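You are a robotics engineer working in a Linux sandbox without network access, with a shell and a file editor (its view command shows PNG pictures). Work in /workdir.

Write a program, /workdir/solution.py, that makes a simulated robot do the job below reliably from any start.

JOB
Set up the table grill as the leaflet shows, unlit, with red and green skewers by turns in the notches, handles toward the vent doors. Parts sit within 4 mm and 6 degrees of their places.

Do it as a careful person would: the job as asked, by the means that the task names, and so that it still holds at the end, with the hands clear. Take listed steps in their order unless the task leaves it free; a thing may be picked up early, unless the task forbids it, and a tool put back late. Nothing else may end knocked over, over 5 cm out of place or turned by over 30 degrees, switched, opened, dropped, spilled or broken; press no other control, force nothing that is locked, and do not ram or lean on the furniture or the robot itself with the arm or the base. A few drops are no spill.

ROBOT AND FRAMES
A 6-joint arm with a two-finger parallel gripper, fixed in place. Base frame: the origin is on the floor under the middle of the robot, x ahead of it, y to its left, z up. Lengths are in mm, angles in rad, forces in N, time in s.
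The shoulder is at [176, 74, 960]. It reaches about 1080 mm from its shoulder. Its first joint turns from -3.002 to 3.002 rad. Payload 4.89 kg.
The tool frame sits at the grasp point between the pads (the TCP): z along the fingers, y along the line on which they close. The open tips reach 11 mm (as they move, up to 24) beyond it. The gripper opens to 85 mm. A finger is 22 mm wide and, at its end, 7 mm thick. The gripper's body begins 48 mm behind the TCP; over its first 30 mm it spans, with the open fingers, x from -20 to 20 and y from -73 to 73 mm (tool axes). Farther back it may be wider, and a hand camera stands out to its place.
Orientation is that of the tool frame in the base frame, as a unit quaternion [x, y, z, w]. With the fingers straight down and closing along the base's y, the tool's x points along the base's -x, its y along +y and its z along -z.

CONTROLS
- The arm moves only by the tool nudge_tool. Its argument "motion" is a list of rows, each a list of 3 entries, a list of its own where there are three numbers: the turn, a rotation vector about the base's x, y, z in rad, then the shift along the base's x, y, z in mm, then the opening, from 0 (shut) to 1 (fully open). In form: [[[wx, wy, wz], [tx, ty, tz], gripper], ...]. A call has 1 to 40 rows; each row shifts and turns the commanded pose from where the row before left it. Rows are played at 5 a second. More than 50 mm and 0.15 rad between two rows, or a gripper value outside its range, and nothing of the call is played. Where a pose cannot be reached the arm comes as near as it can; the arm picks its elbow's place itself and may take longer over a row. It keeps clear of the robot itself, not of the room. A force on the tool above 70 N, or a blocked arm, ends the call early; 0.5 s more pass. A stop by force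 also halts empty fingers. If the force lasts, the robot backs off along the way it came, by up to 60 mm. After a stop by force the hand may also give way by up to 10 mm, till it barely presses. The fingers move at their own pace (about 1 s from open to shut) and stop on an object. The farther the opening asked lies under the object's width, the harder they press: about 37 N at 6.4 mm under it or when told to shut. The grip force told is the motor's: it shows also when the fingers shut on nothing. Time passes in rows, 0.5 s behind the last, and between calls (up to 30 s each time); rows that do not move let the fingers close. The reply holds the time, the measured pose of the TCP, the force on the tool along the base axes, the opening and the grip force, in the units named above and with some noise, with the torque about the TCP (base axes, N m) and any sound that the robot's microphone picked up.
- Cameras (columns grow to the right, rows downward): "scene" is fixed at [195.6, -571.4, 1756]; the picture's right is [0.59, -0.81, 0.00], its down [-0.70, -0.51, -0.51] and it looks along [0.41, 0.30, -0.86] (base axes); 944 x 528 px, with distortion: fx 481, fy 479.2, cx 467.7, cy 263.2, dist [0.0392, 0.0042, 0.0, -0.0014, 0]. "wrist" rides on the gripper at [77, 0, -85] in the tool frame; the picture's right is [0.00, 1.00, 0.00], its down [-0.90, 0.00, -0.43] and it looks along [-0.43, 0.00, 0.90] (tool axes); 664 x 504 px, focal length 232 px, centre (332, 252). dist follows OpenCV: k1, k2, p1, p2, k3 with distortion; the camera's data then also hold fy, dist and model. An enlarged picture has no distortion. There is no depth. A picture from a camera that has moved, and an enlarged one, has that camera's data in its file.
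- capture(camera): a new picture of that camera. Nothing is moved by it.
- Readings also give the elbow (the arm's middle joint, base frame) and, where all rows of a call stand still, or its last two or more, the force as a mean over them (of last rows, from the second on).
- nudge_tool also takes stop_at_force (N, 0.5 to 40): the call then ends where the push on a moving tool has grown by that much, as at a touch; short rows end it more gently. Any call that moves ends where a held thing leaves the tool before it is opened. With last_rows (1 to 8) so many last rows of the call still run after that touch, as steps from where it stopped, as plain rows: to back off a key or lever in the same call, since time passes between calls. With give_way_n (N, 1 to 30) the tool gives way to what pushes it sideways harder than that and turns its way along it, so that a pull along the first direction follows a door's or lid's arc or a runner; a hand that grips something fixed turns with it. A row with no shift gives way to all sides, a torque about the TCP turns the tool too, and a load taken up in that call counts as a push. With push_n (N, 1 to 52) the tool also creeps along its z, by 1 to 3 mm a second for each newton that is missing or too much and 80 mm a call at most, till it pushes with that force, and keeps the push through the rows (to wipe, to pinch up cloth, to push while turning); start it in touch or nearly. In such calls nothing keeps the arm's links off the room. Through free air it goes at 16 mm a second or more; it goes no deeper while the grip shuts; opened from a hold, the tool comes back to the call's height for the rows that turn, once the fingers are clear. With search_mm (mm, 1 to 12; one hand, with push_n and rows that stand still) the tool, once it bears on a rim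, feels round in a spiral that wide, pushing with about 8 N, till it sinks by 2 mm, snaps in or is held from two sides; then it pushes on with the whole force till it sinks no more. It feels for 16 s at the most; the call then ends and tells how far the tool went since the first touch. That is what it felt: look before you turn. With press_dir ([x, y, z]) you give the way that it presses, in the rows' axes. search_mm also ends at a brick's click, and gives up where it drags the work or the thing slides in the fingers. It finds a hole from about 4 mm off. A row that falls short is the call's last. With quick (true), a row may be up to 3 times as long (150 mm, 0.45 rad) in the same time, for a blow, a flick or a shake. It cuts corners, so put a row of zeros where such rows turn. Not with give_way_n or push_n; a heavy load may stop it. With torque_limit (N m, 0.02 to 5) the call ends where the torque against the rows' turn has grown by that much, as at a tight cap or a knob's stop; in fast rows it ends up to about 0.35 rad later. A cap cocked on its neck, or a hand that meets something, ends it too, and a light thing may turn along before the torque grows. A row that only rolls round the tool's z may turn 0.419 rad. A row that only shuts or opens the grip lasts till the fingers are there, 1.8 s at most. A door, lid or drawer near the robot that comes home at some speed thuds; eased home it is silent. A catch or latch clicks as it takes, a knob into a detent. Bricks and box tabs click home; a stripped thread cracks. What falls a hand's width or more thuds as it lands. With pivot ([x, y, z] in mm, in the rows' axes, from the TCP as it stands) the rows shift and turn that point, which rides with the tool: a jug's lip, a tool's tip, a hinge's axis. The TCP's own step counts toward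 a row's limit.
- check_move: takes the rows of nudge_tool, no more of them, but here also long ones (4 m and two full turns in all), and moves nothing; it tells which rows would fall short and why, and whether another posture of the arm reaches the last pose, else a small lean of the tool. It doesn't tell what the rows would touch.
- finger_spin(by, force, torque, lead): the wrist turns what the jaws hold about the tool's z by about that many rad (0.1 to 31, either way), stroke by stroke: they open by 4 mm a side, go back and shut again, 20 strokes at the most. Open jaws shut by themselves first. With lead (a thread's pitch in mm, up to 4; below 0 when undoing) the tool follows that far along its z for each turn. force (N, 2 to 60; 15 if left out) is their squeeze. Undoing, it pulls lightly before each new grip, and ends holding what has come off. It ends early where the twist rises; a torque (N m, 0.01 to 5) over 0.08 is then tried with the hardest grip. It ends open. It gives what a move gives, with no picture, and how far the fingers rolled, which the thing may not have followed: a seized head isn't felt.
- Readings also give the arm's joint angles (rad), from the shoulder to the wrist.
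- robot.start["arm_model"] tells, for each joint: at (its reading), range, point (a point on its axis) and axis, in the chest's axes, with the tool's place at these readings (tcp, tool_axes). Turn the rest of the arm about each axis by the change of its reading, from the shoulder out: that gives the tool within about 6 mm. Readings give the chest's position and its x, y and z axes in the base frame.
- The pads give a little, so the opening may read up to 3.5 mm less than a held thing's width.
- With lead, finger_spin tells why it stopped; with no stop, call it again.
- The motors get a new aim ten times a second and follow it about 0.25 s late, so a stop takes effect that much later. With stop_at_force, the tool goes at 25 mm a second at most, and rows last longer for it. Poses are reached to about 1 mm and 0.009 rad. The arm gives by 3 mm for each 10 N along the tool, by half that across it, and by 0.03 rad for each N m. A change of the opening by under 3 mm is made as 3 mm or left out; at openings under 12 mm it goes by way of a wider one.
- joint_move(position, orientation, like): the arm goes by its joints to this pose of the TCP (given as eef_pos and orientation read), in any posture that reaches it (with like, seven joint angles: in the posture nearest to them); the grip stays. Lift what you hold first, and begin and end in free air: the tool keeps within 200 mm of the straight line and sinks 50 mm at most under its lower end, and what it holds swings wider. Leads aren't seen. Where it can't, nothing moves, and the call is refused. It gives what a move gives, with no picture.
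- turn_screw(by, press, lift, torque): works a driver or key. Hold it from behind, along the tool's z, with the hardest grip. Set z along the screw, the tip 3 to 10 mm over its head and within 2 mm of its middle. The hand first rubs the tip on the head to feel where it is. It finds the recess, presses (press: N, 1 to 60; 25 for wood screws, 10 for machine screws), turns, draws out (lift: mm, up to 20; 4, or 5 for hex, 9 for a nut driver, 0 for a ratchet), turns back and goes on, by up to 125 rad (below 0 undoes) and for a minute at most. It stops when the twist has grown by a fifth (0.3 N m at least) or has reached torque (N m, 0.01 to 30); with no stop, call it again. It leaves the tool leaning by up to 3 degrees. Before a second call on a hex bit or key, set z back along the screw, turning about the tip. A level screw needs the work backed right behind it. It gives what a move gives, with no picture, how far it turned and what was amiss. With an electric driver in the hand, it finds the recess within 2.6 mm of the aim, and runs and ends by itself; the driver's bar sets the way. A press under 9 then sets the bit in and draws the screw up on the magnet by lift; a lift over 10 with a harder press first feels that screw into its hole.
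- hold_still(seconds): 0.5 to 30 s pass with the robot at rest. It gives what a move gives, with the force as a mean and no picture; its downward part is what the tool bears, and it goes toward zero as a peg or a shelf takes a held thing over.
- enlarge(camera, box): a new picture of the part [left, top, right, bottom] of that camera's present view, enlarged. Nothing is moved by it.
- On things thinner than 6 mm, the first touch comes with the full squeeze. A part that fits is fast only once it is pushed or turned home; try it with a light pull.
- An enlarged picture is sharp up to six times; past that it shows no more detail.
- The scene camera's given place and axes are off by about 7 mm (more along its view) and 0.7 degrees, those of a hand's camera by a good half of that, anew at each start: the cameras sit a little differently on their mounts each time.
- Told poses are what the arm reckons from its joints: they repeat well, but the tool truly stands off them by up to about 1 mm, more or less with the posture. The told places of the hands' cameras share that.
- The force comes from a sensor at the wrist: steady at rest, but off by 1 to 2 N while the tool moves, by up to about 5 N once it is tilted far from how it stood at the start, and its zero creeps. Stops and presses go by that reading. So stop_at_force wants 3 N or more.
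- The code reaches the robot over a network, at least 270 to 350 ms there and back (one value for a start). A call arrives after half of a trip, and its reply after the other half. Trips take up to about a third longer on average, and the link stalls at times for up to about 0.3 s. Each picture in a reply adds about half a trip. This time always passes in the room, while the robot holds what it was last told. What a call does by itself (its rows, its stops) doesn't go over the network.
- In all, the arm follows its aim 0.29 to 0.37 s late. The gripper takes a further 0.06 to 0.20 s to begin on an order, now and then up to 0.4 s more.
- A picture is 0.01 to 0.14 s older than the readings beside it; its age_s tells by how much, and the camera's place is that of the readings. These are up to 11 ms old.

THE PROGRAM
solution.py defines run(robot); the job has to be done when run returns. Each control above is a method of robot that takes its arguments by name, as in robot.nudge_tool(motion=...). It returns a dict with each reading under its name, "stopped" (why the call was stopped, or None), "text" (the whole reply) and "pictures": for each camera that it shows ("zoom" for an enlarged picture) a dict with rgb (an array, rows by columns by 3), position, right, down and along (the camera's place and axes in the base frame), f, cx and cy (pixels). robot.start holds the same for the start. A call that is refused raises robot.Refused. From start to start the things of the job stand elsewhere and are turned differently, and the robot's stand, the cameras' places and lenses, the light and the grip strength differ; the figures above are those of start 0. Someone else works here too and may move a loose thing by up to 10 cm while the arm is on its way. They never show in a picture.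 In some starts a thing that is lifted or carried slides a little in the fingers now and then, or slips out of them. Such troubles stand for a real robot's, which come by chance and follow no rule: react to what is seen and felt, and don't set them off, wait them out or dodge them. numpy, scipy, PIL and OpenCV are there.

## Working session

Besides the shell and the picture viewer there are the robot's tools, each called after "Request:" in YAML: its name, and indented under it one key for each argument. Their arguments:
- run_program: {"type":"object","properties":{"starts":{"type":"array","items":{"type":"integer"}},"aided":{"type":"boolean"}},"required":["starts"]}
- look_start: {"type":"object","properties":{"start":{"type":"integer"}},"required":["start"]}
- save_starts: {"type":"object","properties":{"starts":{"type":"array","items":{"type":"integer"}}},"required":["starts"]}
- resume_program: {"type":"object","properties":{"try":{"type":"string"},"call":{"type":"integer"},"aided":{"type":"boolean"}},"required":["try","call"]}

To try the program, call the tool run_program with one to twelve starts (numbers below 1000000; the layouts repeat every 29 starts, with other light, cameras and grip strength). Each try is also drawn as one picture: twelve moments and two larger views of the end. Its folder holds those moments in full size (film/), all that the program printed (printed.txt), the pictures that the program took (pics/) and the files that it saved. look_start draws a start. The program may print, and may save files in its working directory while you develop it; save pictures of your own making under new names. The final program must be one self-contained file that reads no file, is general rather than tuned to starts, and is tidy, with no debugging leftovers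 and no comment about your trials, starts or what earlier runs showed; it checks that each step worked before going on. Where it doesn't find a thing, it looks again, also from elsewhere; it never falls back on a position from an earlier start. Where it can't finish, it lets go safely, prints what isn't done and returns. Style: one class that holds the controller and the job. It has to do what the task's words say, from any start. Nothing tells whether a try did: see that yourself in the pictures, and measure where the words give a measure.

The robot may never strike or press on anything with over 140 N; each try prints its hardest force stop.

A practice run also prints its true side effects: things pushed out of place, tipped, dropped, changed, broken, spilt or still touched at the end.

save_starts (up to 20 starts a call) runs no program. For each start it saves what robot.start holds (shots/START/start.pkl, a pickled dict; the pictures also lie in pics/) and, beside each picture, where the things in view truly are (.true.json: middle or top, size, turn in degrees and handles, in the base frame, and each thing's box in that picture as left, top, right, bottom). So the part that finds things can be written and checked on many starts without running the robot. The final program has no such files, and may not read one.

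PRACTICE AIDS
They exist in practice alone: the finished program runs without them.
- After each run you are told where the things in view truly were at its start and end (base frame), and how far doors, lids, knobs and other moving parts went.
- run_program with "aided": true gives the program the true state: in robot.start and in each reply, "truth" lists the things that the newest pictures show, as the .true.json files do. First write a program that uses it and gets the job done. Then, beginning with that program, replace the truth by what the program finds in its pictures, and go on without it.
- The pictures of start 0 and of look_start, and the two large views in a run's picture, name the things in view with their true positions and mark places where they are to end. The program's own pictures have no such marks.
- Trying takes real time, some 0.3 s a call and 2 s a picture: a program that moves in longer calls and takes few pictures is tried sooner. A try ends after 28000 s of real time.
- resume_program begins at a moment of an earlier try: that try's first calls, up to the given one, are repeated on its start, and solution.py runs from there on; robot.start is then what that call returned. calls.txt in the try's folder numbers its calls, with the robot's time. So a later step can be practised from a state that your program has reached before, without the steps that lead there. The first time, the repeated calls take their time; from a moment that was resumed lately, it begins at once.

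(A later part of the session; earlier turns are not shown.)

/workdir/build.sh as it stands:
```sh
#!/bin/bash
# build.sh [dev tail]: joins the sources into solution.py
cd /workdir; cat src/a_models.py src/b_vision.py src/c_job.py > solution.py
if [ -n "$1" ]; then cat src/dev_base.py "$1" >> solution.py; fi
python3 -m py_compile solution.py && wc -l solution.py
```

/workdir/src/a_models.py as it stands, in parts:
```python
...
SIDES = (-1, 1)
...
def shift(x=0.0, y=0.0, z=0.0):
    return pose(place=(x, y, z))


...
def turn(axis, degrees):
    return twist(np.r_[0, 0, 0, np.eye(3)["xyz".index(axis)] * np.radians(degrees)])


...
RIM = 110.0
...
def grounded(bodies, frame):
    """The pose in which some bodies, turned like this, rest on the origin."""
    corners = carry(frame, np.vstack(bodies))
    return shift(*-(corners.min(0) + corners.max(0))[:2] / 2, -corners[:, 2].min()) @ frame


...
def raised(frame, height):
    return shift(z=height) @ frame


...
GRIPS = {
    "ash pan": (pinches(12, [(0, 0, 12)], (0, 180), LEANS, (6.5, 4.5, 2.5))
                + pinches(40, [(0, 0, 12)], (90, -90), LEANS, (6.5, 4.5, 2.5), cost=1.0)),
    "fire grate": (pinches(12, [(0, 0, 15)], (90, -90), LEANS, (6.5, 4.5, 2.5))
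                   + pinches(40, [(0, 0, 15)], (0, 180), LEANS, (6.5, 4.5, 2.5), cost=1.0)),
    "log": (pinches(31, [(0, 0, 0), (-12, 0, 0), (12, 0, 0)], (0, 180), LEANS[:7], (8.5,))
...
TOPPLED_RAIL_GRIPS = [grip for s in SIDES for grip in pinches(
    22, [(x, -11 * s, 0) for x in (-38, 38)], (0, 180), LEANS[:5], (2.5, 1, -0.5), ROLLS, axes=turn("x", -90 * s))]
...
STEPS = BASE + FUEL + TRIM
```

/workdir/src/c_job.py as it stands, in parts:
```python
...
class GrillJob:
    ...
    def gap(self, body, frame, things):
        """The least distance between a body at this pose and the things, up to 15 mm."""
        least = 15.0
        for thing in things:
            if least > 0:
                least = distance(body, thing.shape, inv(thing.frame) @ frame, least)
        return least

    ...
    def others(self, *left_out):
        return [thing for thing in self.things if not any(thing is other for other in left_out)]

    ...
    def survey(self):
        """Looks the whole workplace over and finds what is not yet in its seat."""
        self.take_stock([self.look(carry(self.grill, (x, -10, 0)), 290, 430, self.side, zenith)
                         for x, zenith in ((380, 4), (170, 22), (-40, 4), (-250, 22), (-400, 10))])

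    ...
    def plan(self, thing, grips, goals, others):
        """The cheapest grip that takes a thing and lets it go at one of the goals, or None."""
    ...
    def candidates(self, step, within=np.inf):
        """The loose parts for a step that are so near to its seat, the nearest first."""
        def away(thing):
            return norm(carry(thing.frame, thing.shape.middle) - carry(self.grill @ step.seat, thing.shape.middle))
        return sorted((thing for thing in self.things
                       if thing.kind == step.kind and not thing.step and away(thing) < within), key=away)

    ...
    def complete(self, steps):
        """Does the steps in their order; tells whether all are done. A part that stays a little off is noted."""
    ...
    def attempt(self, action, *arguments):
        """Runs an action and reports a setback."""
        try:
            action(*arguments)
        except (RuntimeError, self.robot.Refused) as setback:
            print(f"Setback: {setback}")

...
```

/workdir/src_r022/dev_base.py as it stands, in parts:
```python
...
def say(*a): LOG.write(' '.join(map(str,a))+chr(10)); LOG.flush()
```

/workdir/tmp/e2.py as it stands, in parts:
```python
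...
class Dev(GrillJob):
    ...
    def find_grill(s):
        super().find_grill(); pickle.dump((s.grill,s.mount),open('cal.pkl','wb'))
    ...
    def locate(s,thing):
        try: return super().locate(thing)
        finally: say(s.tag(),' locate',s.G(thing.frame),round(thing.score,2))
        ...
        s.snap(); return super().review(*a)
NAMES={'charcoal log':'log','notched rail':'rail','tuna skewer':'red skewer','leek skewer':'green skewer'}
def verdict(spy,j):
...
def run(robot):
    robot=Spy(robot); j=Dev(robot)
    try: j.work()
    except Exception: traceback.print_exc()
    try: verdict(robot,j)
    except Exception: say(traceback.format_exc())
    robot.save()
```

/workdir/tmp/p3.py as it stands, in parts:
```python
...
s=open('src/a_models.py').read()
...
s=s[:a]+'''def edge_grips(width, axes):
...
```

```bash
cd /workdir && sed -n 1,400p src/c_job.py
```

```text
# ---------------------------------------------------------------- the job

CRUISE, SKIM = RIM + 42, 75.0
WORKPLACE = (-570, 540, -270, 270)
HIDEOUTS = [Record(middle=(-340, -140, 25), outlooks=((-50, 30, 280), (0, 45, 280), (50, 30, 280)),
                   area=(-440, -240, -200, -80), floors=(0,)),
            Record(middle=(0, 0, 80), outlooks=((-60, 15, 300), (0, 0, 300), (60, 15, 300)),
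                   area=(-190, 190, -130, 150), floors=(0, 55, 82, RIM, RIM + 12))]
NUDGES = [(0, 0), (0, -0.8), (0, 0.8), (0.8, 0), (-0.8, 0)]
GOES = 8


class GrillJob:
    """Controls the arm and works through the leaflet. A setback raises RuntimeError and the step starts anew."""

    def __init__(self, robot):
        self.robot = robot
        start = robot.start
        self.shoulder = np.array(start["chest position"], float) + start["arm_model"]["point"][0]
        self.lens = make_view(start["pictures"]["wrist"])
        self.mount, self.biases = np.eye(4), [np.zeros(3)]
        self.opening = FULL_OPENING
        self.grill = self.held = None
        self.grill_moved = False
        self.things, self.failed, self.doubts = [], [], []
        self.side = 0
        self.note(start)

    # ------------------------------------------------------------ moving

    def note(self, reply):
        self.reading = np.array(reply["eef_pos"], float)
        self.tool = pose(Rotation.from_quat(reply["orientation"]).as_matrix(),
                         self.reading + np.mean(self.biases, axis=0))
        self.width, self.squeeze = reply["gripper_width"], reply["gripper_force"]
        return reply.get("stopped")

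    def rows(self, start, path, pace):
        """Rows along a path of poses, pace mm long at the most."""
        rows = []
        for a, b in zip([start, *path], path):
            turned, moved = spin(a, b), b[:3, 3] - a[:3, 3]
            count = int(max(norm(turned) / 0.14, norm(moved) / pace)) + 1
            rows += [[(turned / count).tolist(), (moved / count).tolist(), self.opening / FULL_OPENING]] * count
        return rows

    def play(self, rows, **options):
        """Plays rows; tells why they were stopped, if they were."""
        for first in range(0, len(rows), 40):
            stopped = self.note(self.robot.nudge_tool(motion=rows[first:first + 40], **options))
            if self.held and (self.width < self.held.grip.width - 5 or self.squeeze < 1):
                kind, self.held = self.held.thing.kind, None
                raise RuntimeError(f"the {kind} slipped out of the fingers")
            if stopped:
                return stopped
        return None

    def move(self, *path, pace=45.0):
        stopped = self.play(self.rows(self.tool, [*path, path[-1]], pace))
        if not stopped and apart(self.tool, path[-1])[0] > 3:
            stopped = self.play(self.rows(self.tool, [path[-1]] * 2, pace))
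        if stopped or apart(self.tool, path[-1])[0] > 8:
            raise RuntimeError(f"the arm didn't get there ({stopped})")

    def set_jaws(self, opening):
        self.opening = float(np.clip(opening, 0, FULL_OPENING))
        self.play(self.rows(self.tool, [self.tool] * 2, 1))

    def settle(self, goal, tolerance, point=(0, 0, 0)):
        """Moves to a pose near by, until a point of the tool frame is that close to its place."""
        for _ in range(5):
            miss = carry(goal, point) - carry(self.tool, point)
            if norm(miss[:2]) < tolerance and abs(miss[2]) < 1.5 and apart(goal, self.tool)[1] < 0.6 * tolerance:
                return
            self.move(goal, pace=20)

    def lower(self, *legs, force=6.0):
        """Goes straight down by legs of (mm, mm a row) until it touches; tells whether it did."""
        rows = [row for depth, pace in legs if abs(depth) > 0.2
                for row in self.rows(self.tool, [raised(self.tool, -depth)], pace)]
        return bool(self.play(rows, stop_at_force=force))

    def headroom(self, points):
        """How far points must rise to pass over the loose parts and, where they are near it, the grill."""
        if self.grill is None:
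            return 0.0
        x, y, z = carry(inv(self.grill), points).T
        beside = np.hypot(np.maximum(np.abs(x) - 140, 0), np.maximum(np.abs(y - 10) - 130, 0))
        return (np.interp(beside, (40, 110), (CRUISE, SKIM)) - z).max()

    def route(self, start, goal, held=None):
        """Poses that lead over everything from start to goal, or None."""
        hand = hand_model(round(held.grip.width if held else FULL_OPENING))
        loads = [(hand, np.eye(4))] + ([(held.thing.shape, held.frame)] if held else [])
        points = np.vstack([carry(frame, np.vstack([body.corners, body.skin[::8]])) for body, frame in loads])
        tall = [thing for thing in self.things if thing.kind == "leaflet"]
        for extra, way in itertools.product((0, 70), crossings(start, goal)):
            way = [raised(p, max(0, extra + self.headroom(carry(p, points)))) for p in way]
            if all(self.wrist_room(p) > 0 for p in way[1:]) and \
                    all(self.gap(body, p @ frame, tall) > 12 for p in way[1::2] for body, frame in loads):
                return way
        return None

    def travel(self, goal):
        """Goes up, across and down to a pose."""
        legs = [self.route(self.tool, goal, self.held)]
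        if legs[0] is None and self.grill is not None:
            hub = self.grill @ shift(0, -60, CRUISE + 90) @ turn("z", 90) @ DOWN
            legs = [self.route(self.tool, hub, self.held), self.route(hub, goal, self.held)]
        if None in legs:
            raise RuntimeError("no way leads there")
        way = [p for leg in legs for p in leg]
        spills = self.held is not None and self.held.thing.kind == "glaze pot"
        self.move(way[0], *way, way[-1], goal, pace=20 if spills else 42)

    # ------------------------------------------------------------ room to move

    def gap(self, body, frame, things):
        """The least distance between a body at this pose and the things, up to 15 mm."""
        least = 15.0
        for thing in things:
            if least > 0:
                least = distance(body, thing.shape, inv(thing.frame) @ frame, least)
        return least

    def wrist_room(self, tool):
        """How far the wrist stays from the table, the grill and the leaflet; below 0 out of reach."""
        arm = posture(tool, self.shoulder)
        if arm is None or self.grill is None:
            return -1.0 if arm is None else np.inf
        return min([arm.joints[:, 2].min() - self.grill[2, 3]] + [
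            depths(thing.shape.solid, carry(inv(thing.frame), arm.joints)).min()
            for thing in self.things if thing.kind in ("grill", "leaflet")]) - WRIST_RADIUS - 10

    def room(self, tool, opening, things):
        """How far the hand and the wrist stay from the table and the things; below 0 out of reach."""
        hand, wrist = hand_model(round(opening)), self.wrist_room(tool)
        if wrist < 0:
            return wrist
        above_table = carry(tool, hand.corners)[:, 2].min() - self.grill[2, 3] + MAT_THICKNESS
        return min(wrist, above_table, self.gap(hand, tool, things))

    def parts(self):
        return [thing for thing in self.things if thing.kind in GRIPS]

    def others(self, *left_out):
        return [thing for thing in self.things if not any(thing is other for other in left_out)]

    def missing(self):
        """For each kind, how many parts have no known place."""
        return {kind: sum(s.kind == kind for s in STEPS) - sum(t.kind == kind for t in self.things) for kind in GRIPS}

    # ------------------------------------------------------------ looking

    def photo(self, points):
        """A picture of the hand camera, enlarged to these points."""
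        size = np.array(self.lens.rgb.shape[1::-1], float)
        self.lens.camera = self.tool @ CAMERA @ self.mount
        pixels = np.clip(project(self.lens, points), 0, size)
        half = size / 2 * np.clip(((np.ptp(pixels, axis=0) + 24) / size).max(), 0.2, 1)
        middle = np.clip((pixels.min(0) + pixels.max(0)) / 2, half, size - half)
        if half[0] > 0.45 * size[0]:
            picture = self.robot.capture(camera="wrist")["pictures"]["wrist"]
        else:
            box = np.r_[middle - half, middle + half].round().astype(int).tolist()
            picture = self.robot.enlarge(camera="wrist", box=box)["pictures"]["zoom"]
        view = make_view(picture, self.mount, self.width)
        self.biases = [*self.biases[-7:], view.tool[:3, 3] - self.reading]
        self.tool = view.tool.copy()
        return view

    def look(self, target, radius, away, side=0, zenith=15):
        """Looks at a place from the robot's side, or so many degrees round from it."""
        toward = heading(self.shoulder - target) + side
        choices = itertools.product((0, -15, 15, -30, 30, -60, 60), (0, 12, -12, 24, 36), (1, 0.85, 1.2))
        for round_by, more, scale in sorted(choices, key=lambda c: abs(c[0]) / 3 + abs(c[1]) + 60 * abs(c[2] - 1)):
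            eye = shift(*target) @ turn("z", toward + round_by) @ turn("y", zenith + more) @ shift(z=away * scale)
            tool = eye @ turn("z", -90) @ turn("x", 180) @ inv(CAMERA)
            if posture(raised(tool, 10), self.shoulder) and (
                    self.grill is None or self.room(tool, FULL_OPENING, self.things) > 14):
                self.travel(tool)
                if self.opening < FULL_OPENING:
                    self.set_jaws(FULL_OPENING)
                return self.photo(carry(eye, block(-radius, radius, -radius, radius, 0, 0) - away * scale * UP))
        raise RuntimeError("found no place to look from")

    def look_round(self, grill, outlooks, radius=150, middle=(0, 0, 80)):
        """Looks from outlooks of (degrees round from the grill's front, degrees from above, distance)."""
        target = carry(grill, middle)
        front = heading(-grill[:3, 1]) - heading(self.shoulder - target)
        return [self.look(target, radius, away, front + side, zenith) for side, zenith, away in outlooks]

    def covers(self, *left_out):
        return [(thing.shape.solid, thing.frame, 0.3) for thing in self.others(*left_out) if thing.kind != "leaflet"]

    def record(self, kind, frame):
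        return Record(kind=kind, shape=MODELS[kind], frame=frame, step=None, sure=False, score=1.0)

    def find_grill(self):
        """Finds the grill from afar, looking again from elsewhere while that fails."""
        picture = self.robot.start["pictures"]["scene"]
        for attempt in range(4):
            chart = make_chart([make_view(picture)], np.eye(4), (0, 1100, -1000, 1000), 6)
            guess = sweep(MODELS["rim"], chart, attempt // 2 + 1, (710, 750, 790))[-1].frame
            target = np.r_[guess[:2, 3], 860]
            if self.measure_grill(target):
                return
            self.look(carry(turn("z", (-45, 45)[attempt % 2]), target), 260, 400)
            picture = self.robot.capture(camera="scene")["pictures"]["scene"]
        raise RuntimeError("didn't find the grill")

    def measure_grill(self, target):
        """Fits the grill near a place, and the hand camera's mount with it; tells whether it is there."""
        views = [self.look(target, 260, 400, side, 20) for side in (-35, 35)]
        chart = make_chart(views, shift(*target[:2]), (-120, 120, -120, 120), 4, margin=160)
        grill = sweep(MODELS["rim"], chart, 1, range(674, 830, 8))[0].frame
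        grill = refine(MODELS["rim"], grill, views, [], (9, 9, 9, 1e-3, 1e-3, 5), (9, 6, 4, 3))
        views += self.look_round(grill, ((75, 25, 300), (0, 55, 270), (-75, 25, 300), (0, 0, 300)))
        grill, mount = calibrate(views, grill, self.mount, (9, 9, 7, 5, 4, 3, 2, 1.5, 1, 1))
        if agreement(MODELS["grill"], grill, views[2:], []) < 0.5:
            return False
        placed = [thing for thing in self.things if thing.step]
        for thing in placed:
            thing.frame = grill @ inv(self.grill) @ thing.frame
        self.grill, self.mount, self.things = grill, mount, [self.record("grill", grill), *placed]
        return True

    def sight_grill(self, views, covers):
        """Where the grill stands as seen from these views, which takes out the arm's own error."""
        return refine(MODELS["grill"], self.grill, views, covers, (1, 1, 0.4, 0.03, 0.03, 0.25), (2.5, 1.5, 1, 1))

    def outlines(self):
        return [(thing.shape.bodies, thing.frame) for thing in self.things if thing.kind in ("grill", "leaflet")]

    def survey(self):
        """Looks the whole workplace over and finds what is not yet in its seat."""
        self.take_stock([self.look(carry(self.grill, (x, -10, 0)), 290, 430, self.side, zenith)
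                         for x, zenith in ((380, 4), (170, 22), (-40, 4), (-250, 22), (-400, 10))])

    def take_stock(self, views):
        self.things = [thing for thing in self.things if thing.step or thing.kind not in GRIPS]
        for kind, area in (("mat", (-120, 120, -120, 120)), ("leaflet", (-450, 450, 170, 450))):
            if not any(thing.kind == kind for thing in self.things):
                chart = make_chart(views, self.grill, area, 6, self.outlines(), 480)
                frame = sweep(MODELS[kind], chart, 1)[0].frame
                frame = refine(MODELS[kind], frame, views, self.covers(), (9, 9, 0.1, 0.01, 0.01, 3), (12, 8, 5, 3, 2))
                self.things.append(self.record(kind, frame))
        chart = make_chart(views, self.grill, WORKPLACE, 2.5, self.outlines())
        for thing in self.detect(chart, self.missing(), (0, -MAT_THICKNESS), self.parts(), 0.3 if self.side else 0.42):
            thing.sure = self.level(thing) and thing.score > 0.5
            self.things.append(thing)

    def search(self, kind, hideout):
        """Looks for lost parts of a kind where the survey shows little: in the doors' stands or at the grill."""
        views = self.look_round(self.grill, hideout.outlooks, 200, hideout.middle)
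        chart = make_chart(views, self.grill, hideout.area, 2.5)
        known = [thing for thing in self.things if thing.kind == kind]
        for thing in self.detect(chart, {kind: self.missing()[kind]}, hideout.floors, known, 0.45):
            x, _, z = carry(inv(self.grill) @ thing.frame, thing.shape.corners).T
            if z.min() < 25 or np.abs(x).min() < 125:
                self.things.append(thing)

    def detect(self, chart, wanted, floors, known, least):
        """Up to so many things of each kind that the chart shows besides the known ones, the surest first."""
        def best(limit):
            found = []
            for thing in sorted(guesses, key=lambda guess: -guess.score):
                if thing.score > limit and sum(other.kind == thing.kind for other in found) < wanted[thing.kind] \
                        and not any(overlap(thing, other) for other in known + found):
                    found.append(thing)
            return found

        guesses, covers = [], self.covers()
        for kind in [kind for kind in MODELS if wanted.get(kind)]:
            shape = MODELS[kind]
            for guess in sweep(shape, chart, wanted[kind] + 2, floors, 2 + len(shape.rests), known + best(0.62)):
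                frame = refine(shape, guess.frame, chart.views, covers, (4, 4, 5, 8, 8, 6), (5, 3, 2, 1.5, 1))
                thing = self.record(kind, frame)
                thing.score = guess.score ** 0.25 * self.merit(shape, frame, chart.views, covers) ** 0.75
                guesses.append(thing)
        return best(least)

    def level(self, thing):
        """Lays a thing's pose flat on the board if it is all but so; tells whether it is."""
        shape = thing.shape
        frame = max((thing.frame @ twin for twin in shape.twins), key=lambda twin: twin[2, 2] - 1e-3 * twin[0, 0])
        thing.frame, rest = frame, shape.rests[0]
        flat = shift(*frame[:2, 3], self.grill[2, 3]) @ turn("z", heading(frame[:3, 0])) @ rest
        if thing.kind == "vent door" or norm(carry(flat, shape.corners) - carry(frame, shape.corners), axis=1).max() > 5:
            return False
        thing.frame = flat
        return True

    def merit(self, shape, frame, views, covers):
        """The pictures' agreement with a pose, less where the thing would reach into the table.
        A rail is taken for upturned only if no notches show on its top."""
        sunk = self.grill[2, 3] - MAT_THICKNESS - carry(frame, shape.corners)[:, 2].min()
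        score = agreement(shape, frame, views, covers) * np.interp(sunk, (2, 8), (1, 0.3))
        if shape is not MODELS["rail"] or abs(frame[2, 2]) < 0.7:
            return score
        if frame[2, 2] < 0:
            return 0.78 * score
        return score * np.interp(agreement(MODELS["notches"], frame, views, covers), (0, 0.15), (0.55, 1))

    def fits(self, thing, views, starts, spread, axes=None):
        """Fits from several start poses, the first of which is the likeliest; the best comes first."""
        covers = self.covers(thing)
        fits = [self.record(thing.kind, refine(thing.shape, start, views, covers, spread, axes=axes)) for start in starts]
        for fit in fits:
            fit.score = self.merit(thing.shape, fit.frame, views, covers)
        return sorted(fits, key=lambda fit: -fit.score - 0.04 * (fit is fits[0]))

    def locate(self, thing):
        """Fits a thing anew from two sides, and gives those views; forgets it if it isn't there."""
        shape = thing.shape
        for _ in range(3):
            middle = carry(thing.frame, shape.middle)
            views = [self.look(middle, shape.radius + 45, 150 + shape.radius, self.side + side, 25) for side in (-45, 45)]
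            self.things = self.others(thing)
            taken = [other for other in self.parts() if other.kind == thing.kind or not other.step]
            x, y, _ = carry(inv(self.grill), middle)
            chart = make_chart(views, self.grill, (x - 110, x + 110, y - 110, y + 110), 2.0)
            floors = {0, -MAT_THICKNESS, max(0, round(carry(inv(self.grill) @ thing.frame, shape.corners)[:, 2].min()))}
            starts = [thing.frame] + [guess.frame for guess in sweep(shape, chart, 3, floors, 10, taken)]
            fits = [fit for fit in self.fits(thing, views, starts, (4, 4, 4, 8, 8, 6)) if fit.score > 0.36
                    and not any(overlap(fit, other) for other in taken if other.kind == thing.kind)]
            if not fits:
                raise RuntimeError(f"the {thing.kind} isn't where it was")
            best = next((fit for fit in fits if fit.score > 0.45 and overlap(fit, thing)), fits[0])
            thing.frame, thing.score = best.frame, best.score
            self.things.append(thing)
            if norm(carry(thing.frame, shape.middle) - middle) < 20:
                break
        self.level(thing)
        thing.sure = True
        return views

    def seated(self, thing, step, views, most=2.8):
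        """Whether the pictures show a thing within so many mm of a step's seat, and turned as little."""
        grill = self.sight_grill(views, self.covers())
        seat = nearest_twin(thing.shape, grill @ step.seat, thing.frame)
        starts = [seat] + [seat @ shift(*5.0 * side * way) for way in np.eye(3)[:2] for side in SIDES]
        lean = 2 if step.kind == "vent door" else 0.1
        fit = self.fits(thing, views, starts, (3, 3, 0.1 + lean / 4, lean, 0.1, 3), pose(grill[:3, :3], seat[:3, 3]))[0]
        if len(views) > 1:
            fit = self.fits(thing, views, [fit.frame, raised(seat, 5), thing.frame], (2, 2, 1, 1, 1, 2))[0]
        mm, degrees = offset(thing.shape, fit.frame, seat)
        thing.frame, thing.score = self.grill @ inv(grill) @ fit.frame, fit.score
        thing.step = step if fit.score > 0.3 and mm < most and degrees < most + 1.8 else None
        return thing.step is not None

    # ------------------------------------------------------------ planning

    def leeway(self, tool, width, things, margins, heights):
        """The opening that leaves the most room on the way up from a pose, and that room."""
        best = Record(room=0.0, opening=None)
        for margin in margins:
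            opening, room = min(width + 2 * margin, FULL_OPENING), max(margin, 2.0)
            for height in heights:
                if room > best.room:
                    room = min(room, self.room(raised(tool, height), opening, things))
            if room > best.room:
                best = Record(room=room, opening=opening)
        return best

    def strain(self, tool, height):
        """The cost of a pose from which the tool must be able to rise so far."""
        arm = posture(tool, self.shoulder)
        if arm is None or posture(raised(tool, height), self.shoulder) is None or slant(-tool[:3, 2]) > 72:
            return np.inf
        return 0.25 * abs(arm.roll) + 3 * max(0.0, abs(arm.roll) - 2.6) + 5 * max(0.0, abs(arm.bend - 1.5) - 0.9)

    def plan(self, thing, grips, goals, others):
        """The cheapest grip that takes a thing and lets it go at one of the goals, or None."""
        @functools.lru_cache(maxsize=None)
        def entry(index):
            grip = grips[index]
            tool = thing.frame @ grip.taken
            way = self.leeway(tool, grip.width, others, (10, 7, 4.5, 3), (0, 12, 30, 60))
            if way.room > 1:
                hand = hand_model(round(way.opening))
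                way.room = min(way.room, self.room(tool, grip.width, others) + 1,
                               *(1.6 * self.gap(hand, raised(tool, height), [thing]) for height in (0, 10, 20, 35)))
            return way

        options = []
        for index, grip in enumerate(grips):
            tool = thing.frame @ grip.taken
            price = grip.cost + self.strain(tool, 80)
            price += sum(2 / (1 + max(apart(tool, other)) / 10) for other in self.failed)
            if price < np.inf:
                options += [(price + goal.cost + self.strain(goal.frame @ grip.held, goal.rise), index, goal)
                            for goal in goals]
        best = Record(cost=1e9, squeeze=0.0, grip=None)
        for price, index, goal in sorted(options, key=lambda option: option[0]):
            if price + 0.6 + 0.8 * best.squeeze > best.cost:
                break
            grip, way_in = grips[index], entry(index)
```

```bash
cd /workdir && sed -n 401,765p src/c_job.py
```

```text
            for lift in goal.lifts if way_in.room > 1.2 else ():
                if price + 5 / way_in.room + 0.8 * best.squeeze > best.cost:
                    break
                way_out = self.leeway(raised(goal.frame @ grip.held, lift), grip.width, others, goal.margins, (0, 12, 35))
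                squeeze = 5 / max(way_out.room, 1e-3) + 0.25 * lift
                cost = price + 5 / way_in.room + squeeze
                if way_out.room > 1.2 and cost < best.cost and goal.usable() and self.route(
                        thing.frame @ grip.taken, goal.frame @ grip.held, self.hold(thing, grip)):
                    best = Record(cost=cost, squeeze=squeeze, thing=thing, grip=grip, goal=goal, lift=lift,
                                  entry=way_in, exit=way_out)
        return best if best.grip else None

    def hold(self, thing, grip, opening=None):
        return Record(thing=thing, grip=grip, frame=inv(grip.held), origin=thing.frame, opening=opening)

    def seating(self, thing, step, others, grips=None):
        """A plan that takes a thing to a step's seat, or None. With grips of its own it stays on the ground."""
        goals = [Record(frame=self.grill @ step.seat @ twin, rise=step.mouth + 30, lifts=(0,) if grips else step.lifts,
                        margins=(3, 2) if grips else step.margins, cost=0.0, usable=lambda: True)
                 for twin in thing.shape.twins if twin[2, 2] > 0.99]
        if grips:
            return self.plan(thing, grips, [min(goals, key=lambda goal: apart(goal.frame, thing.frame)[1])], others)
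        others = [other for other in others if not (other.step and other.kind == step.kind == "log")]
        return self.plan(thing, GRIPS[thing.kind], goals, others)

    def staging(self, thing, step, others):
        """Plans that lay a thing on a free place from which it can be taken better. A door is turned on its back.
        An upturned rail is turned on its side, and from there it is stood on the front wall, jutting out."""
        shape, grips, around = thing.shape, GRIPS[thing.kind], range(0, 360, 30)
        standing = [other for other in others if other.kind != "mat"]
        spots = [self.grill @ shift(x, y) for x in (-340, -240, 240, 340) for y in (-120, -25, 70)]
        spots = [spot for spot in spots if self.gap(MODELS["glaze pot"], spot, standing) > 14]

        def offer(spots, yaws, rest, releases, checked=True):
            """Goals for each place: releases are (pose at which it is let go, cost)."""
            goals = []
            for spot in (spot @ turn("z", yaw) for spot in spots for yaw in yaws):
                landed = self.record(thing.kind, spot @ rest)
                if self.gap(shape, raised(landed.frame, 12), others) > 10:
                    usable = functools.cache(functools.partial(self.seating, landed, step, others))
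                    goals += [Record(frame=spot @ release, landed=landed.frame, rise=60, lifts=(0,), margins=(5, 3, 2),
                                     cost=cost, usable=usable if checked else lambda: True) for release, cost in releases]
            return goals

        if thing.kind == "rail" and thing.frame[2, 2] < -0.7:
            goals = [goal for s in SIDES for goal in offer(
                spots, around, shape.rests[s], [(grounded(shape.bodies, turn("x", 138 * s)), 0)], checked=False)]
            return [self.plan(thing, UPTURNED_RAIL_GRIPS, goals, others)]
        if thing.kind == "rail" and thing.frame[2, 2] < 0.7:
            ledges = [self.grill @ shift(112 * s, -65.5, RIM) for s in SIDES]
            releases = [(shift(y=6 * s) @ turn("x", -21 * s) @ shift(y=-6 * s), 0) for s in SIDES]
            return [self.plan(thing, TOPPLED_RAIL_GRIPS, offer(ledges, (0, 180), np.eye(4), releases), others)]
        if thing.kind != "vent door":
            goals = offer(spots, around, shape.rests[0], [(shape.rests[0], 0.5)])
            if thing.kind in ("ash pan", "fire grate"):
                goals += offer([raised(self.grill, RIM)], (90, -90), np.eye(4), [(np.eye(4), 0)])
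            return [self.plan(thing, grips, goals, others)]
        plans = []
        leaning = [(shift(0, -27, 0.8) @ turn("x", -lean), (50 - lean) / 15) for lean in (50, 40, 32, 25)]
        for axes, across in zip(QUARTERS, EDGE_GRIPS):
            level, _, rising = (thing.frame @ axes)[2, :3]
            if abs(level) < 0.62 and rising > -0.4:
                releases = [(release @ inv(axes), cost) for release, cost in [*leaning, (ON_BACK, 2)]]
                goals = offer(spots, around, ON_BACK @ inv(axes), releases)
                goals += offer(spots, (-30, 0, 30), ON_KNOB, [(ON_KNOB, 12)], checked=False)
                plans.append(self.plan(thing, across, goals, others))
        goals = offer(spots, around, ON_BACK, [*leaning, (ON_BACK, 0)])
        return [*plans, self.plan(thing, grips + SQUARE_KNOB_GRIPS, goals, others)]

    def shoving(self, thing, step, others):
        """A stroke of the fingers that moves a thing, on or toward the board, to where it can be taken; or None."""
        def outside(frame):
            mat = next(other for other in others if other.kind == "mat")
            return (np.abs(carry(inv(mat.frame) @ frame, thing.shape.middle)) - mat.shape.half)[:2].max()

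        strokes = []
        for stroke in sweeps(thing) if "skewer" in thing.kind else pushes(thing, self.grill[2, 3]):
            room = min(self.room(raised(tool, height), PUSHER, others)
                       for tool in stroke.path[::5] for height in (0, 12, 30, 60))
            space = self.gap(thing.shape, raised(stroke.landed, 5), others)
            if room > 1.5 and space > 2 and outside(stroke.landed) < max(12, outside(thing.frame)):
                stroke.cost += self.strain(stroke.path[0], 80) + self.strain(stroke.path[-1], 80) + 5 / room + 2 / space
                strokes += [stroke] if stroke.cost < np.inf else []
        for stroke in sorted(strokes, key=lambda stroke: stroke.cost)[:30]:
            landed = self.record(thing.kind, stroke.landed)
            plans = [self.seating(landed, step, others)]
            if thing.kind == "vent door":
                plans += self.staging(landed, step, others)
            if any(plan and plan.entry.room > 3 for plan in plans):
                return stroke
        return None

    # ------------------------------------------------------------ handling

    def confirm(self, thing):
        """Checks from where the hand is that a thing still lies as it did."""
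        if self.opening < FULL_OPENING:
            self.set_jaws(FULL_OPENING)
        view = self.photo(carry(thing.frame, thing.shape.corners))
        fit = self.fits(thing, [view], [thing.frame], (2.5, 2.5, 0.5, 0.5, 0.5, 2.5))[0]
        if fit.score < 0.3 or offset(thing.shape, fit.frame, thing.frame)[0] > 5:
            raise RuntimeError(f"the {thing.kind} has moved")
        if thing.kind != "vent door":
            thing.frame = fit.frame

    def descend(self, goal, opening, feel=0.0):
        """Brings the empty fingers straight down to a pose, by touch."""
        self.set_jaws(opening)
        self.settle(raised(goal, 42), 1.0)
        self.lower((self.tool[2, 3] - goal[2, 3], 5), (feel, 1))
        if self.tool[2, 3] > goal[2, 3] + 2.5 or self.squeeze > 1.2 + feel:
            raise RuntimeError("the fingers touched something on their way down")

    def pick(self, thing, plan):
        """Takes a thing and lifts it a little. Food is held just firmly enough."""
        grip, thing.sure = plan.grip, False
        self.failed.append(thing.frame @ grip.taken)
        self.travel(raised(thing.frame @ grip.taken, 65))
        self.confirm(thing)
        self.descend(thing.frame @ grip.taken, plan.entry.opening, grip.feel)
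        self.set_jaws(grip.width - (0.8 if grip.gentle else 4))
        while grip.gentle and self.squeeze < 3.2 and self.opening > grip.width - 3:
            self.set_jaws(self.opening - 0.3)
        if not grip.gentle and self.squeeze > 3:
            self.set_jaws(0)
        if not -5 < self.width - grip.width < 2.5 or self.squeeze < 2:
            self.set_jaws(plan.entry.opening)
            raise RuntimeError(f"the fingers didn't get the {thing.kind}")
        self.failed.pop()
        self.things, self.held = self.others(thing), self.hold(thing, grip, plan.entry.opening)
        self.move(raised(self.tool, 25), pace=9)

    def regard(self, *also):
        """Sees how the thing sits in the fingers, unless they hide it, in a picture that also shows these points."""
        held = self.held
        view = self.photo(np.vstack([carry(self.tool @ held.frame, held.thing.shape.corners), *also]))
        if not held.grip.gentle:
            pads = view.tool @ shift(z=tip_reach(held.grip.width) - 6)
            pads = pads @ turn("y", np.degrees(np.arctan2(-pads[2, 0], -pads[2, 2])))
            spread = (0.6 if held.thing.kind == "log" else 2, 0.3, 2, 0.5, 3, 0.5)
            for swings, least in (((0, -3, 3, -9, 9, -16, 16), 0.45), ((0, -9, 9, -23, 23, -30, 30, -37, 37), 0.25)):
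                starts = [pads @ shift(*slide) @ turn("y", degrees) @ inv(pads) @ view.tool @ held.frame
                          for slide in ((0, 0, 0), (0, 0, 5), (-5, 0, 0), (5, 0, 0)) for degrees in swings]
                fit = self.fits(held.thing, [view], starts, spread, pads)[0]
                if fit.score > least:
                    held.frame = inv(view.tool) @ fit.frame
                    break
        return view

    def aim(self, seat):
        """Where the grill stands as seen from over a seat, with a thing in the hand."""
        views = [self.regard(carry(seat, block(-70, 70, -40, 40, 0, 30)))]
        if views[0].f > 1.2 * self.lens.f:
            views.append(self.photo(carry(self.grill, MODELS["grill"].corners)))
        covers = [(self.held.thing.shape.solid, views[0].tool @ self.held.frame, -1.0), *self.covers()]
        grill = self.sight_grill(views, covers)
        self.grill_moved = agreement(MODELS["grill"], grill, views, covers) < 0.3
        if self.grill_moved:
            raise RuntimeError("the grill isn't where it was")
        return grill

    def insert(self, step, plan):
        """Brings the held thing over its seat, aims by sight and lowers it by touch."""
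        local = inv(self.grill) @ plan.goal.frame
        aside = pose(place=self.grill[:3, 1] * step.standoff)
        self.travel(raised(aside @ plan.goal.frame @ inv(self.held.frame), step.mouth + 14))
        for dx, dy in NUDGES:
            for _ in range(3):
                seat = self.aim(plan.goal.frame) @ shift(dx, dy) @ local
                goal = seat @ inv(self.held.frame)
                above = raised(aside @ goal, step.mouth + 6)
                mm, degrees = apart(self.tool, above)
                self.move(above, pace=20)
                if mm < 3 and degrees < 1 or not step.tight:
                    break
            self.settle(raised(goal, step.mouth + 3), 0.35 if step.tight else 0.6, self.held.frame[:3, 3])
            lowest = (seat @ plan.grip.held)[2, 3] + plan.lift if plan.lift else -np.inf
            end, home = max(goal[2, 3] - 2, lowest), max(goal[2, 3], lowest) + 2.5
            depth = self.tool[2, 3] - end
            first = min(depth, 7) if step.tight else 0
            last = min(depth - first, 5)
            self.lower((first, 1.5), (depth - first - last, 5), (last, 1.5), force=5)
            if step.tight and home <= self.tool[2, 3] < goal[2, 3] + step.mouth - 3:
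                self.lower((self.tool[2, 3] - end, 1.5), force=13)
            if self.tool[2, 3] < home:
                return
            self.move(raised(goal, step.mouth + 6), pace=10)
        raise RuntimeError(f"the {step.kind} doesn't go in")

    def set_down(self, frame):
        """Lays the held thing down by touch."""
        self.travel(raised(frame @ inv(self.held.frame), 30))
        self.regard()
        self.settle(raised(frame @ inv(self.held.frame), 25), 0.8)
        self.lower((19, 4), (6, 1.5), force=4)

    def release(self, opening, square=False):
        """Opens the fingers, squares up the thing with a second pinch if asked, and takes them up and away."""
        thing, width = self.held.thing, self.held.grip.width
        thing.frame, thing.sure, self.held = self.tool @ self.held.frame, False, None
        self.things.append(thing)
        self.set_jaws(opening)
        if square:
            self.set_jaws(width - 8)
            self.set_jaws(opening)
        self.retreat()

    def retreat(self):
        """Takes the opened fingers up and away; one that lies under the thing is first drawn out."""
        if self.squeeze > 0.6:
            self.set_jaws(self.opening + 3)
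        if abs(self.tool[2, 1]) > 0.55:
            self.move(self.tool @ shift(z=-28), pace=5)
        self.lower((-18, 5))
        self.move(raised(self.tool, max(45, self.grill[2, 3] + RIM + 30 - self.tool[2, 3])), pace=20)
        self.set_jaws(FULL_OPENING)

    # ------------------------------------------------------------ the steps

    def place(self, thing, step, plan):
        self.pick(thing, plan)
        self.insert(step, plan)
        self.release(plan.exit.opening, square=step.kind == "log")
        self.seated(thing, step, [self.photo(carry(thing.frame, 1.5 * thing.shape.corners))])

    def lay_ready(self, thing, plan):
        self.pick(thing, plan)
        self.set_down(plan.goal.frame)
        self.release(plan.exit.opening)
        thing.frame = plan.goal.landed

    def slide(self, thing, plan):
        """Nips a thing that lies near its seat and slides it there."""
        thing.sure = False
        self.travel(raised(thing.frame @ plan.grip.taken, 65))
        self.descend(thing.frame @ plan.grip.taken, plan.entry.opening)
        self.set_jaws(plan.grip.width - 5)
        for _ in range(3):
            if not self.play(self.rows(self.tool, [plan.goal.frame @ plan.grip.held] * 2, 1.5), stop_at_force=15):
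                break
        self.set_jaws(plan.exit.opening)
        self.retreat()
        thing.frame = plan.goal.frame

    def shove(self, thing, stroke):
        thing.sure = False
        self.travel(raised(stroke.path[0], 65))
        self.descend(stroke.path[0], PUSHER)
        self.play(self.rows(self.tool, stroke.path[1:], 5), stop_at_force=6)
        back = min(stroke.path[:-1], key=lambda tool: abs(apart(tool, self.tool)[0] - 10))
        self.move(raised(back, 1), raised(back, 60), pace=20)
        thing.frame = stroke.landed

    def candidates(self, step, within=np.inf):
        """The loose parts for a step that are so near to its seat, the nearest first."""
        def away(thing):
            return norm(carry(thing.frame, thing.shape.middle) - carry(self.grill @ step.seat, thing.shape.middle))
        return sorted((thing for thing in self.things
                       if thing.kind == step.kind and not thing.step and away(thing) < within), key=away)

    def install(self, step):
        """One go at a step: its part ends in the seat, or ready for the next go."""
        self.recover()
        if self.missing()[step.kind]:
            self.survey()
        for hideout in HIDEOUTS:
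            if self.missing()[step.kind]:
                self.search(step.kind, hideout)
        astray = self.candidates(step, 18)
        loose = astray[:1] or self.candidates(step)
        if not loose:
            raise RuntimeError(f"found no {step.kind}")
        if astray and self.seated(loose[0], step, self.locate(loose[0]), 3.0):
            return
        for thing in loose:
            if not thing.sure:
                self.locate(thing)
            plan = self.seating(thing, step, self.others(thing))
            if plan:
                return self.place(thing, step, plan)
            if step.kind == "log" and abs(thing.frame[2, 3] - (self.grill @ step.seat)[2, 3]) < 4:
                plan = self.seating(thing, step, self.others(thing), LOG_NIPS)
                if plan:
                    return self.slide(thing, plan)
        plans = [plan for thing in loose for plan in self.staging(thing, step, self.others(thing)) if plan]
        if plans:
            plan = min(plans, key=lambda plan: plan.cost)
            return self.lay_ready(plan.thing, plan)
        for thing in loose:
            thing.sure = False
            if carry(inv(self.grill) @ thing.frame, thing.shape.corners)[:, 2].min() < 10:
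                self.locate(thing)
                stroke = self.shoving(thing, step, self.others(thing))
                thing.sure = False
                if stroke:
                    return self.shove(thing, stroke)
        raise RuntimeError(f"found no way to take the {step.kind}")

    def recover(self):
        """Lays a held thing back where it was taken, and measures the grill anew if it has moved."""
        if self.held:
            opening = self.held.opening
            self.set_down(self.held.origin)
            self.release(opening)
        if self.grill_moved:
            if not self.measure_grill(carry(self.grill, (0, 0, RIM))):
                raise RuntimeError("didn't find the grill again")
            self.grill_moved = False

    def done(self, step):
        return any(thing.step is step for thing in self.things)

    def complete(self, steps):
        """Does the steps in their order; tells whether all are done. A part that stays a little off is noted."""
        for step in steps:
            for go in range(GOES):
                self.side = (0, 0, -30, 30)[go % 4]
                if not self.done(step):
                    self.attempt(self.install, step)
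            if not self.done(step):
                if self.held or not self.candidates(step, 6):
                    return False
                self.candidates(step)[0].step = step
                self.doubts.append(step)
        return True

    def review(self, steps, outlooks):
        """Looks again at the parts of these steps; those that have left their seats count as loose."""
        views = self.look_round(self.grill, outlooks)
        for thing in self.parts():
            if any(thing.step is step for step in steps):
                self.seated(thing, thing.step, views, 3.3)

    def withdraw(self):
        """Lets go of a held thing where it finds a hold, and takes the hand up and clear."""
        if self.held:
            opening = self.held.opening
            self.lower((self.tool[2, 3] - self.grill[2, 3], 5))
            self.release(opening)
        self.move(raised(self.tool, max(0.0, self.headroom(carry(self.tool, hand_model(85).corners)))))

    def attempt(self, action, *arguments):
        """Runs an action and reports a setback."""
        try:
            action(*arguments)
        except (RuntimeError, self.robot.Refused) as setback:
            print(f"Setback: {setback}")

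    def build(self):
        self.find_grill()
        if self.complete(BASE + FUEL):
            self.attempt(self.review, FUEL, ((-70, 14, 230), (70, 14, 230)))
            if self.complete(FUEL + TRIM):
                self.attempt(self.review, TRIM, ((70, 25, 270), (0, 50, 250), (-70, 25, 270)))
                self.complete(TRIM)

    def work(self):
        for action in (self.build, self.recover, self.withdraw):
            self.attempt(action)
        left = [step.kind for step in STEPS if not self.done(step) or any(step is doubt for doubt in self.doubts)]
        print("Not in place: " + ", ".join(left) if left else "The grill is set up.")


def run(robot):
    GrillJob(robot).work()
```

```bash
cd /workdir && ./build.sh tmp/e2.py && OMP_NUM_THREADS=1 python3 tmp/mock.py 16 0 4 7 18 2>&1 | tail -8
python3 - <<'E'
t=open('/workdir/tmp/e2.py').read()
t=t.replace("NAMES={'charcoal","""class Top(Dev):
    def build(s):
        s.find_grill(); s.survey(); rails=[q for q in STEPS if q.kind=='rail']
        up=int(abs(s.grill[0,3])*7)%2
        for n,thing in enumerate(s.candidates(rails[0])):
            s.locate(thing); others=s.others(thing); shape=thing.shape
            spots=[s.grill@shift(x,y)@turn('z',a) for x in (-340,-240,240,340) for y in (-120,-25,70) for a in range(0,360,30)]
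            goals=[Record(frame=p@grounded(shape.bodies,turn('x',42*k)),landed=p@shape.rests[k],rise=60,lifts=(0,),margins=(5,3,2),cost=0,usable=lambda:True) for p in spots for k in SIDES if s.gap(shape,raised(p,12),others)>10]
            p=s.plan(thing,GRIPS['rail'],goals,others)
            say('TOPPLE',n,bool(p))
            if not p: continue
            s.attempt(s.lay_ready,thing,p)
            if n==0:
                s.locate(thing); others=s.others(thing)
                ledges=[s.grill@shift(112*k,-65.5,RIM)@turn('z',a) for k in SIDES for a in (0,180)]
                flip=shift(z=22)@turn('x',180)
                goals=[Record(frame=l@shift(y=6*k)@turn('x',-21*k)@shift(y=-6*k)@flip,landed=l@flip,rise=60,lifts=(0,),margins=(5,3,2),cost=0,usable=lambda:True) for l in ledges for k in SIDES]
                p=s.plan(thing,TOPPLED_RAIL_GRIPS,goals,others)
                say('FLIP',bool(p))
                if p: s.attempt(s.lay_ready,thing,p)
                break
        s.things=[t for t in s.things if t.kind!='rail']
        say('==== now right them'); s.complete(rails)
NAMES={'charcoal""").replace("j=Dev(robot)","j=Top(robot)")
open('/workdir/tmp/e3.py','w').write(t)
E
./build.sh tmp/e3.py
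```

```text
1717 solution.py
0 done 17 sim 797 cpu 26
4 done 17 sim 757 cpu 32
7 done 17 sim 854 cpu 38
18 done 17 sim 824 cpu 33
1740 solution.py
```

Request:
run_program:
  starts: [87,91,94]
  aided: true

```text
start 87: the program ran to its end; ended at 206 s after 87 calls; force stops 0; side effects: none; picture: runs/023_start87/film.png
truly, at the start (base frame, mm): table grill middle [721.0, -339.0, 803.0], turned -135.0 degrees; ash pan middle [1051.0, -77.0, 759.0], turned 168.0 degrees; fire grate middle [891.0, -170.0, 759.0], turned -45.0 degrees; glaze pot middle [751.0, -55.0, 774.0], turned -132.0 degrees; charcoal log middle [467.0, -368.0, 761.0], turned 177.0 degrees; charcoal log middle [422.0, -413.0, 761.0], turned 177.0 degrees; charcoal log middle [376.0, -458.0, 761.0], turned 177.0 degrees; charcoal log middle [331.0, -503.0, 761.0], turned 177.0 degrees; vent door middle [877.0, 108.0, 747.0], turned -161.0 degrees; vent door middle [857.0, 11.0, 753.0], turned -135.0 degrees; notched rail middle [585.0, -203.0, 759.0], turned -135.0 degrees; notched rail middle [613.0, -231.0, 759.0], turned -135.0 degrees; tuna skewer middle [647.0, -501.0, 758.0], turned -131.0 degrees; leek skewer middle [504.0, -573.0, 758.0], turned -135.0 degrees; tuna skewer middle [572.0, -505.0, 758.0], turned -135.0 degrees; leek skewer middle [470.0, -607.0, 758.0], turned -135.0 degrees
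truly, at the end (base frame, mm): table grill middle [721.0, -339.0, 803.0], turned -135.0 degrees; ash pan middle [1051.0, -77.0, 759.0], turned 168.0 degrees; fire grate middle [891.0, -170.0, 759.0], turned -45.0 degrees; glaze pot middle [751.0, -55.0, 774.0], turned -132.0 degrees; charcoal log middle [467.0, -368.0, 761.0], turned 154.0 degrees; charcoal log middle [422.0, -413.0, 761.0], turned 154.0 degrees; charcoal log middle [376.0, -458.0, 761.0], turned 154.0 degrees; charcoal log middle [331.0, -503.0, 761.0], turned 154.0 degrees; vent door middle [877.0, 108.0, 747.0], turned -161.0 degrees; vent door middle [858.0, 11.0, 753.0], turned -135.0 degrees; notched rail middle [671.0, -288.0, 859.0], turned -135.0 degrees; notched rail middle [736.0, -354.0, 859.0], turned -135.0 degrees; tuna skewer middle [647.0, -501.0, 758.0], turned -131.0 degrees; leek skewer middle [504.0, -573.0, 758.0], turned -135.0 degrees; tuna skewer middle [572.0, -505.0, 758.0], turned -135.0 degrees; leek skewer middle [470.0, -607.0, 758.0], turned -135.0 degrees

start 91: the program ran to its end; ended at 399 s after 152 calls; force stops 0; side effects: none; picture: runs/023_start91/film.png
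truly, at the start (base frame, mm): table grill middle [719.0, -209.0, 803.0], turned -134.0 degrees; ash pan middle [978.0, 90.0, 759.0], turned 178.0 degrees; fire grate middle [889.0, -81.0, 759.0], turned 132.0 degrees; glaze pot middle [732.0, 79.0, 774.0], turned -114.0 degrees; charcoal log middle [465.0, -244.0, 761.0], turned 173.0 degrees; charcoal log middle [421.0, -290.0, 761.0], turned 173.0 degrees; charcoal log middle [377.0, -337.0, 761.0], turned 173.0 degrees; charcoal log middle [333.0, -383.0, 761.0], turned 173.0 degrees; vent door middle [844.0, 223.0, 747.0], turned -128.0 degrees; vent door middle [747.0, 131.0, 747.0], turned 174.0 degrees; notched rail middle [579.0, -77.0, 759.0], turned -134.0 degrees; notched rail middle [626.0, -88.0, 759.0], turned 47.0 degrees; tuna skewer middle [607.0, -345.0, 758.0], turned -134.0 degrees; leek skewer middle [507.0, -449.0, 758.0], turned -134.0 degrees; tuna skewer middle [574.0, -379.0, 758.0], turned -134.0 degrees; leek skewer middle [474.0, -483.0, 758.0], turned -134.0 degrees
truly, at the end (base frame, mm): table grill middle [719.0, -209.0, 803.0], turned -134.0 degrees; ash pan middle [978.0, 90.0, 759.0], turned 178.0 degrees; fire grate middle [889.0, -81.0, 759.0], turned 132.0 degrees; glaze pot middle [732.0, 79.0, 774.0], turned -114.0 degrees; charcoal log middle [465.0, -244.0, 761.0], turned 154.0 degrees; charcoal log middle [421.0, -290.0, 761.0], turned 154.0 degrees; charcoal log middle [377.0, -337.0, 761.0], turned 154.0 degrees; charcoal log middle [333.0, -383.0, 761.0], turned 154.0 degrees; vent door middle [844.0, 223.0, 747.0], turned -128.0 degrees; vent door middle [747.0, 131.0, 747.0], turned 174.0 degrees; notched rail middle [736.0, -224.0, 859.0], turned -134.0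 degrees; notched rail middle [732.0, -66.0, 869.0], turned -133.0 degrees; leek skewer middle [507.0, -449.0, 758.0], turned -134.0 degrees; tuna skewer middle [574.0, -379.0, 758.0], turned -134.0 degrees; leek skewer middle [474.0, -483.0, 758.0], turned -134.0 degrees; tuna skewer middle [540.0, -414.0, 758.0], turned -134.0 degrees

start 94: the program ran to its end; ended at 209 s after 90 calls; force stops 0; side effects: none; picture: runs/023_start94/film.png
truly, at the start (base frame, mm): table grill middle [483.0, 654.0, 803.0], turned -45.0 degrees; ash pan middle [195.0, 986.0, 759.0], turned 72.0 degrees; fire grate middle [372.0, 841.0, 759.0], turned -137.0 degrees; glaze pot middle [165.0, 653.0, 770.0], turned 64.0 degrees; charcoal log middle [511.0, 399.0, 761.0], turned -111.0 degrees; charcoal log middle [556.0, 354.0, 761.0], turned -111.0 degrees; charcoal log middle [602.0, 309.0, 761.0], turned -111.0 degrees; charcoal log middle [647.0, 263.0, 761.0], turned -111.0 degrees; vent door middle [123.0, 742.0, 760.0], turned -140.0 degrees; vent door middle [253.0, 690.0, 753.0], turned -103.0 degrees; notched rail middle [347.0, 518.0, 759.0], turned -45.0 degrees; notched rail middle [375.0, 546.0, 759.0], turned -45.0 degrees; tuna skewer middle [615.0, 538.0, 758.0], turned -45.0 degrees; leek skewer middle [717.0, 436.0, 758.0], turned -45.0 degrees; tuna skewer middle [640.0, 494.0, 758.0], turned -37.0 degrees; leek skewer middle [796.0, 444.0, 758.0], turned 126.0 degrees
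truly, at the end (base frame, mm): table grill middle [483.0, 654.0, 803.0], turned -45.0 degrees; ash pan middle [195.0, 986.0, 759.0], turned 72.0 degrees; fire grate middle [372.0, 841.0, 759.0], turned -137.0 degrees; glaze pot middle [165.0, 653.0, 770.0], turned 64.0 degrees; charcoal log middle [511.0, 399.0, 761.0], turned -122.0 degrees; charcoal log middle [556.0, 354.0, 761.0], turned -122.0 degrees; charcoal log middle [602.0, 309.0, 761.0], turned -122.0 degrees; charcoal log middle [647.0, 263.0, 761.0], turned -122.0 degrees; vent door middle [123.0, 742.0, 760.0], turned -140.0 degrees; vent door middle [253.0, 690.0, 753.0], turned -103.0 degrees; notched rail middle [433.0, 604.0, 859.0], turned -45.0 degrees; notched rail middle [499.0, 669.0, 859.0], turned -45.0 degrees; tuna skewer middle [615.0, 538.0, 758.0], turned -45.0 degrees; leek skewer middle [717.0, 436.0, 758.0], turned -45.0 degrees; tuna skewer middle [640.0, 494.0, 758.0], turned -37.0 degrees; leek skewer middle [796.0, 444.0, 758.0], turned 126.0 degrees
```

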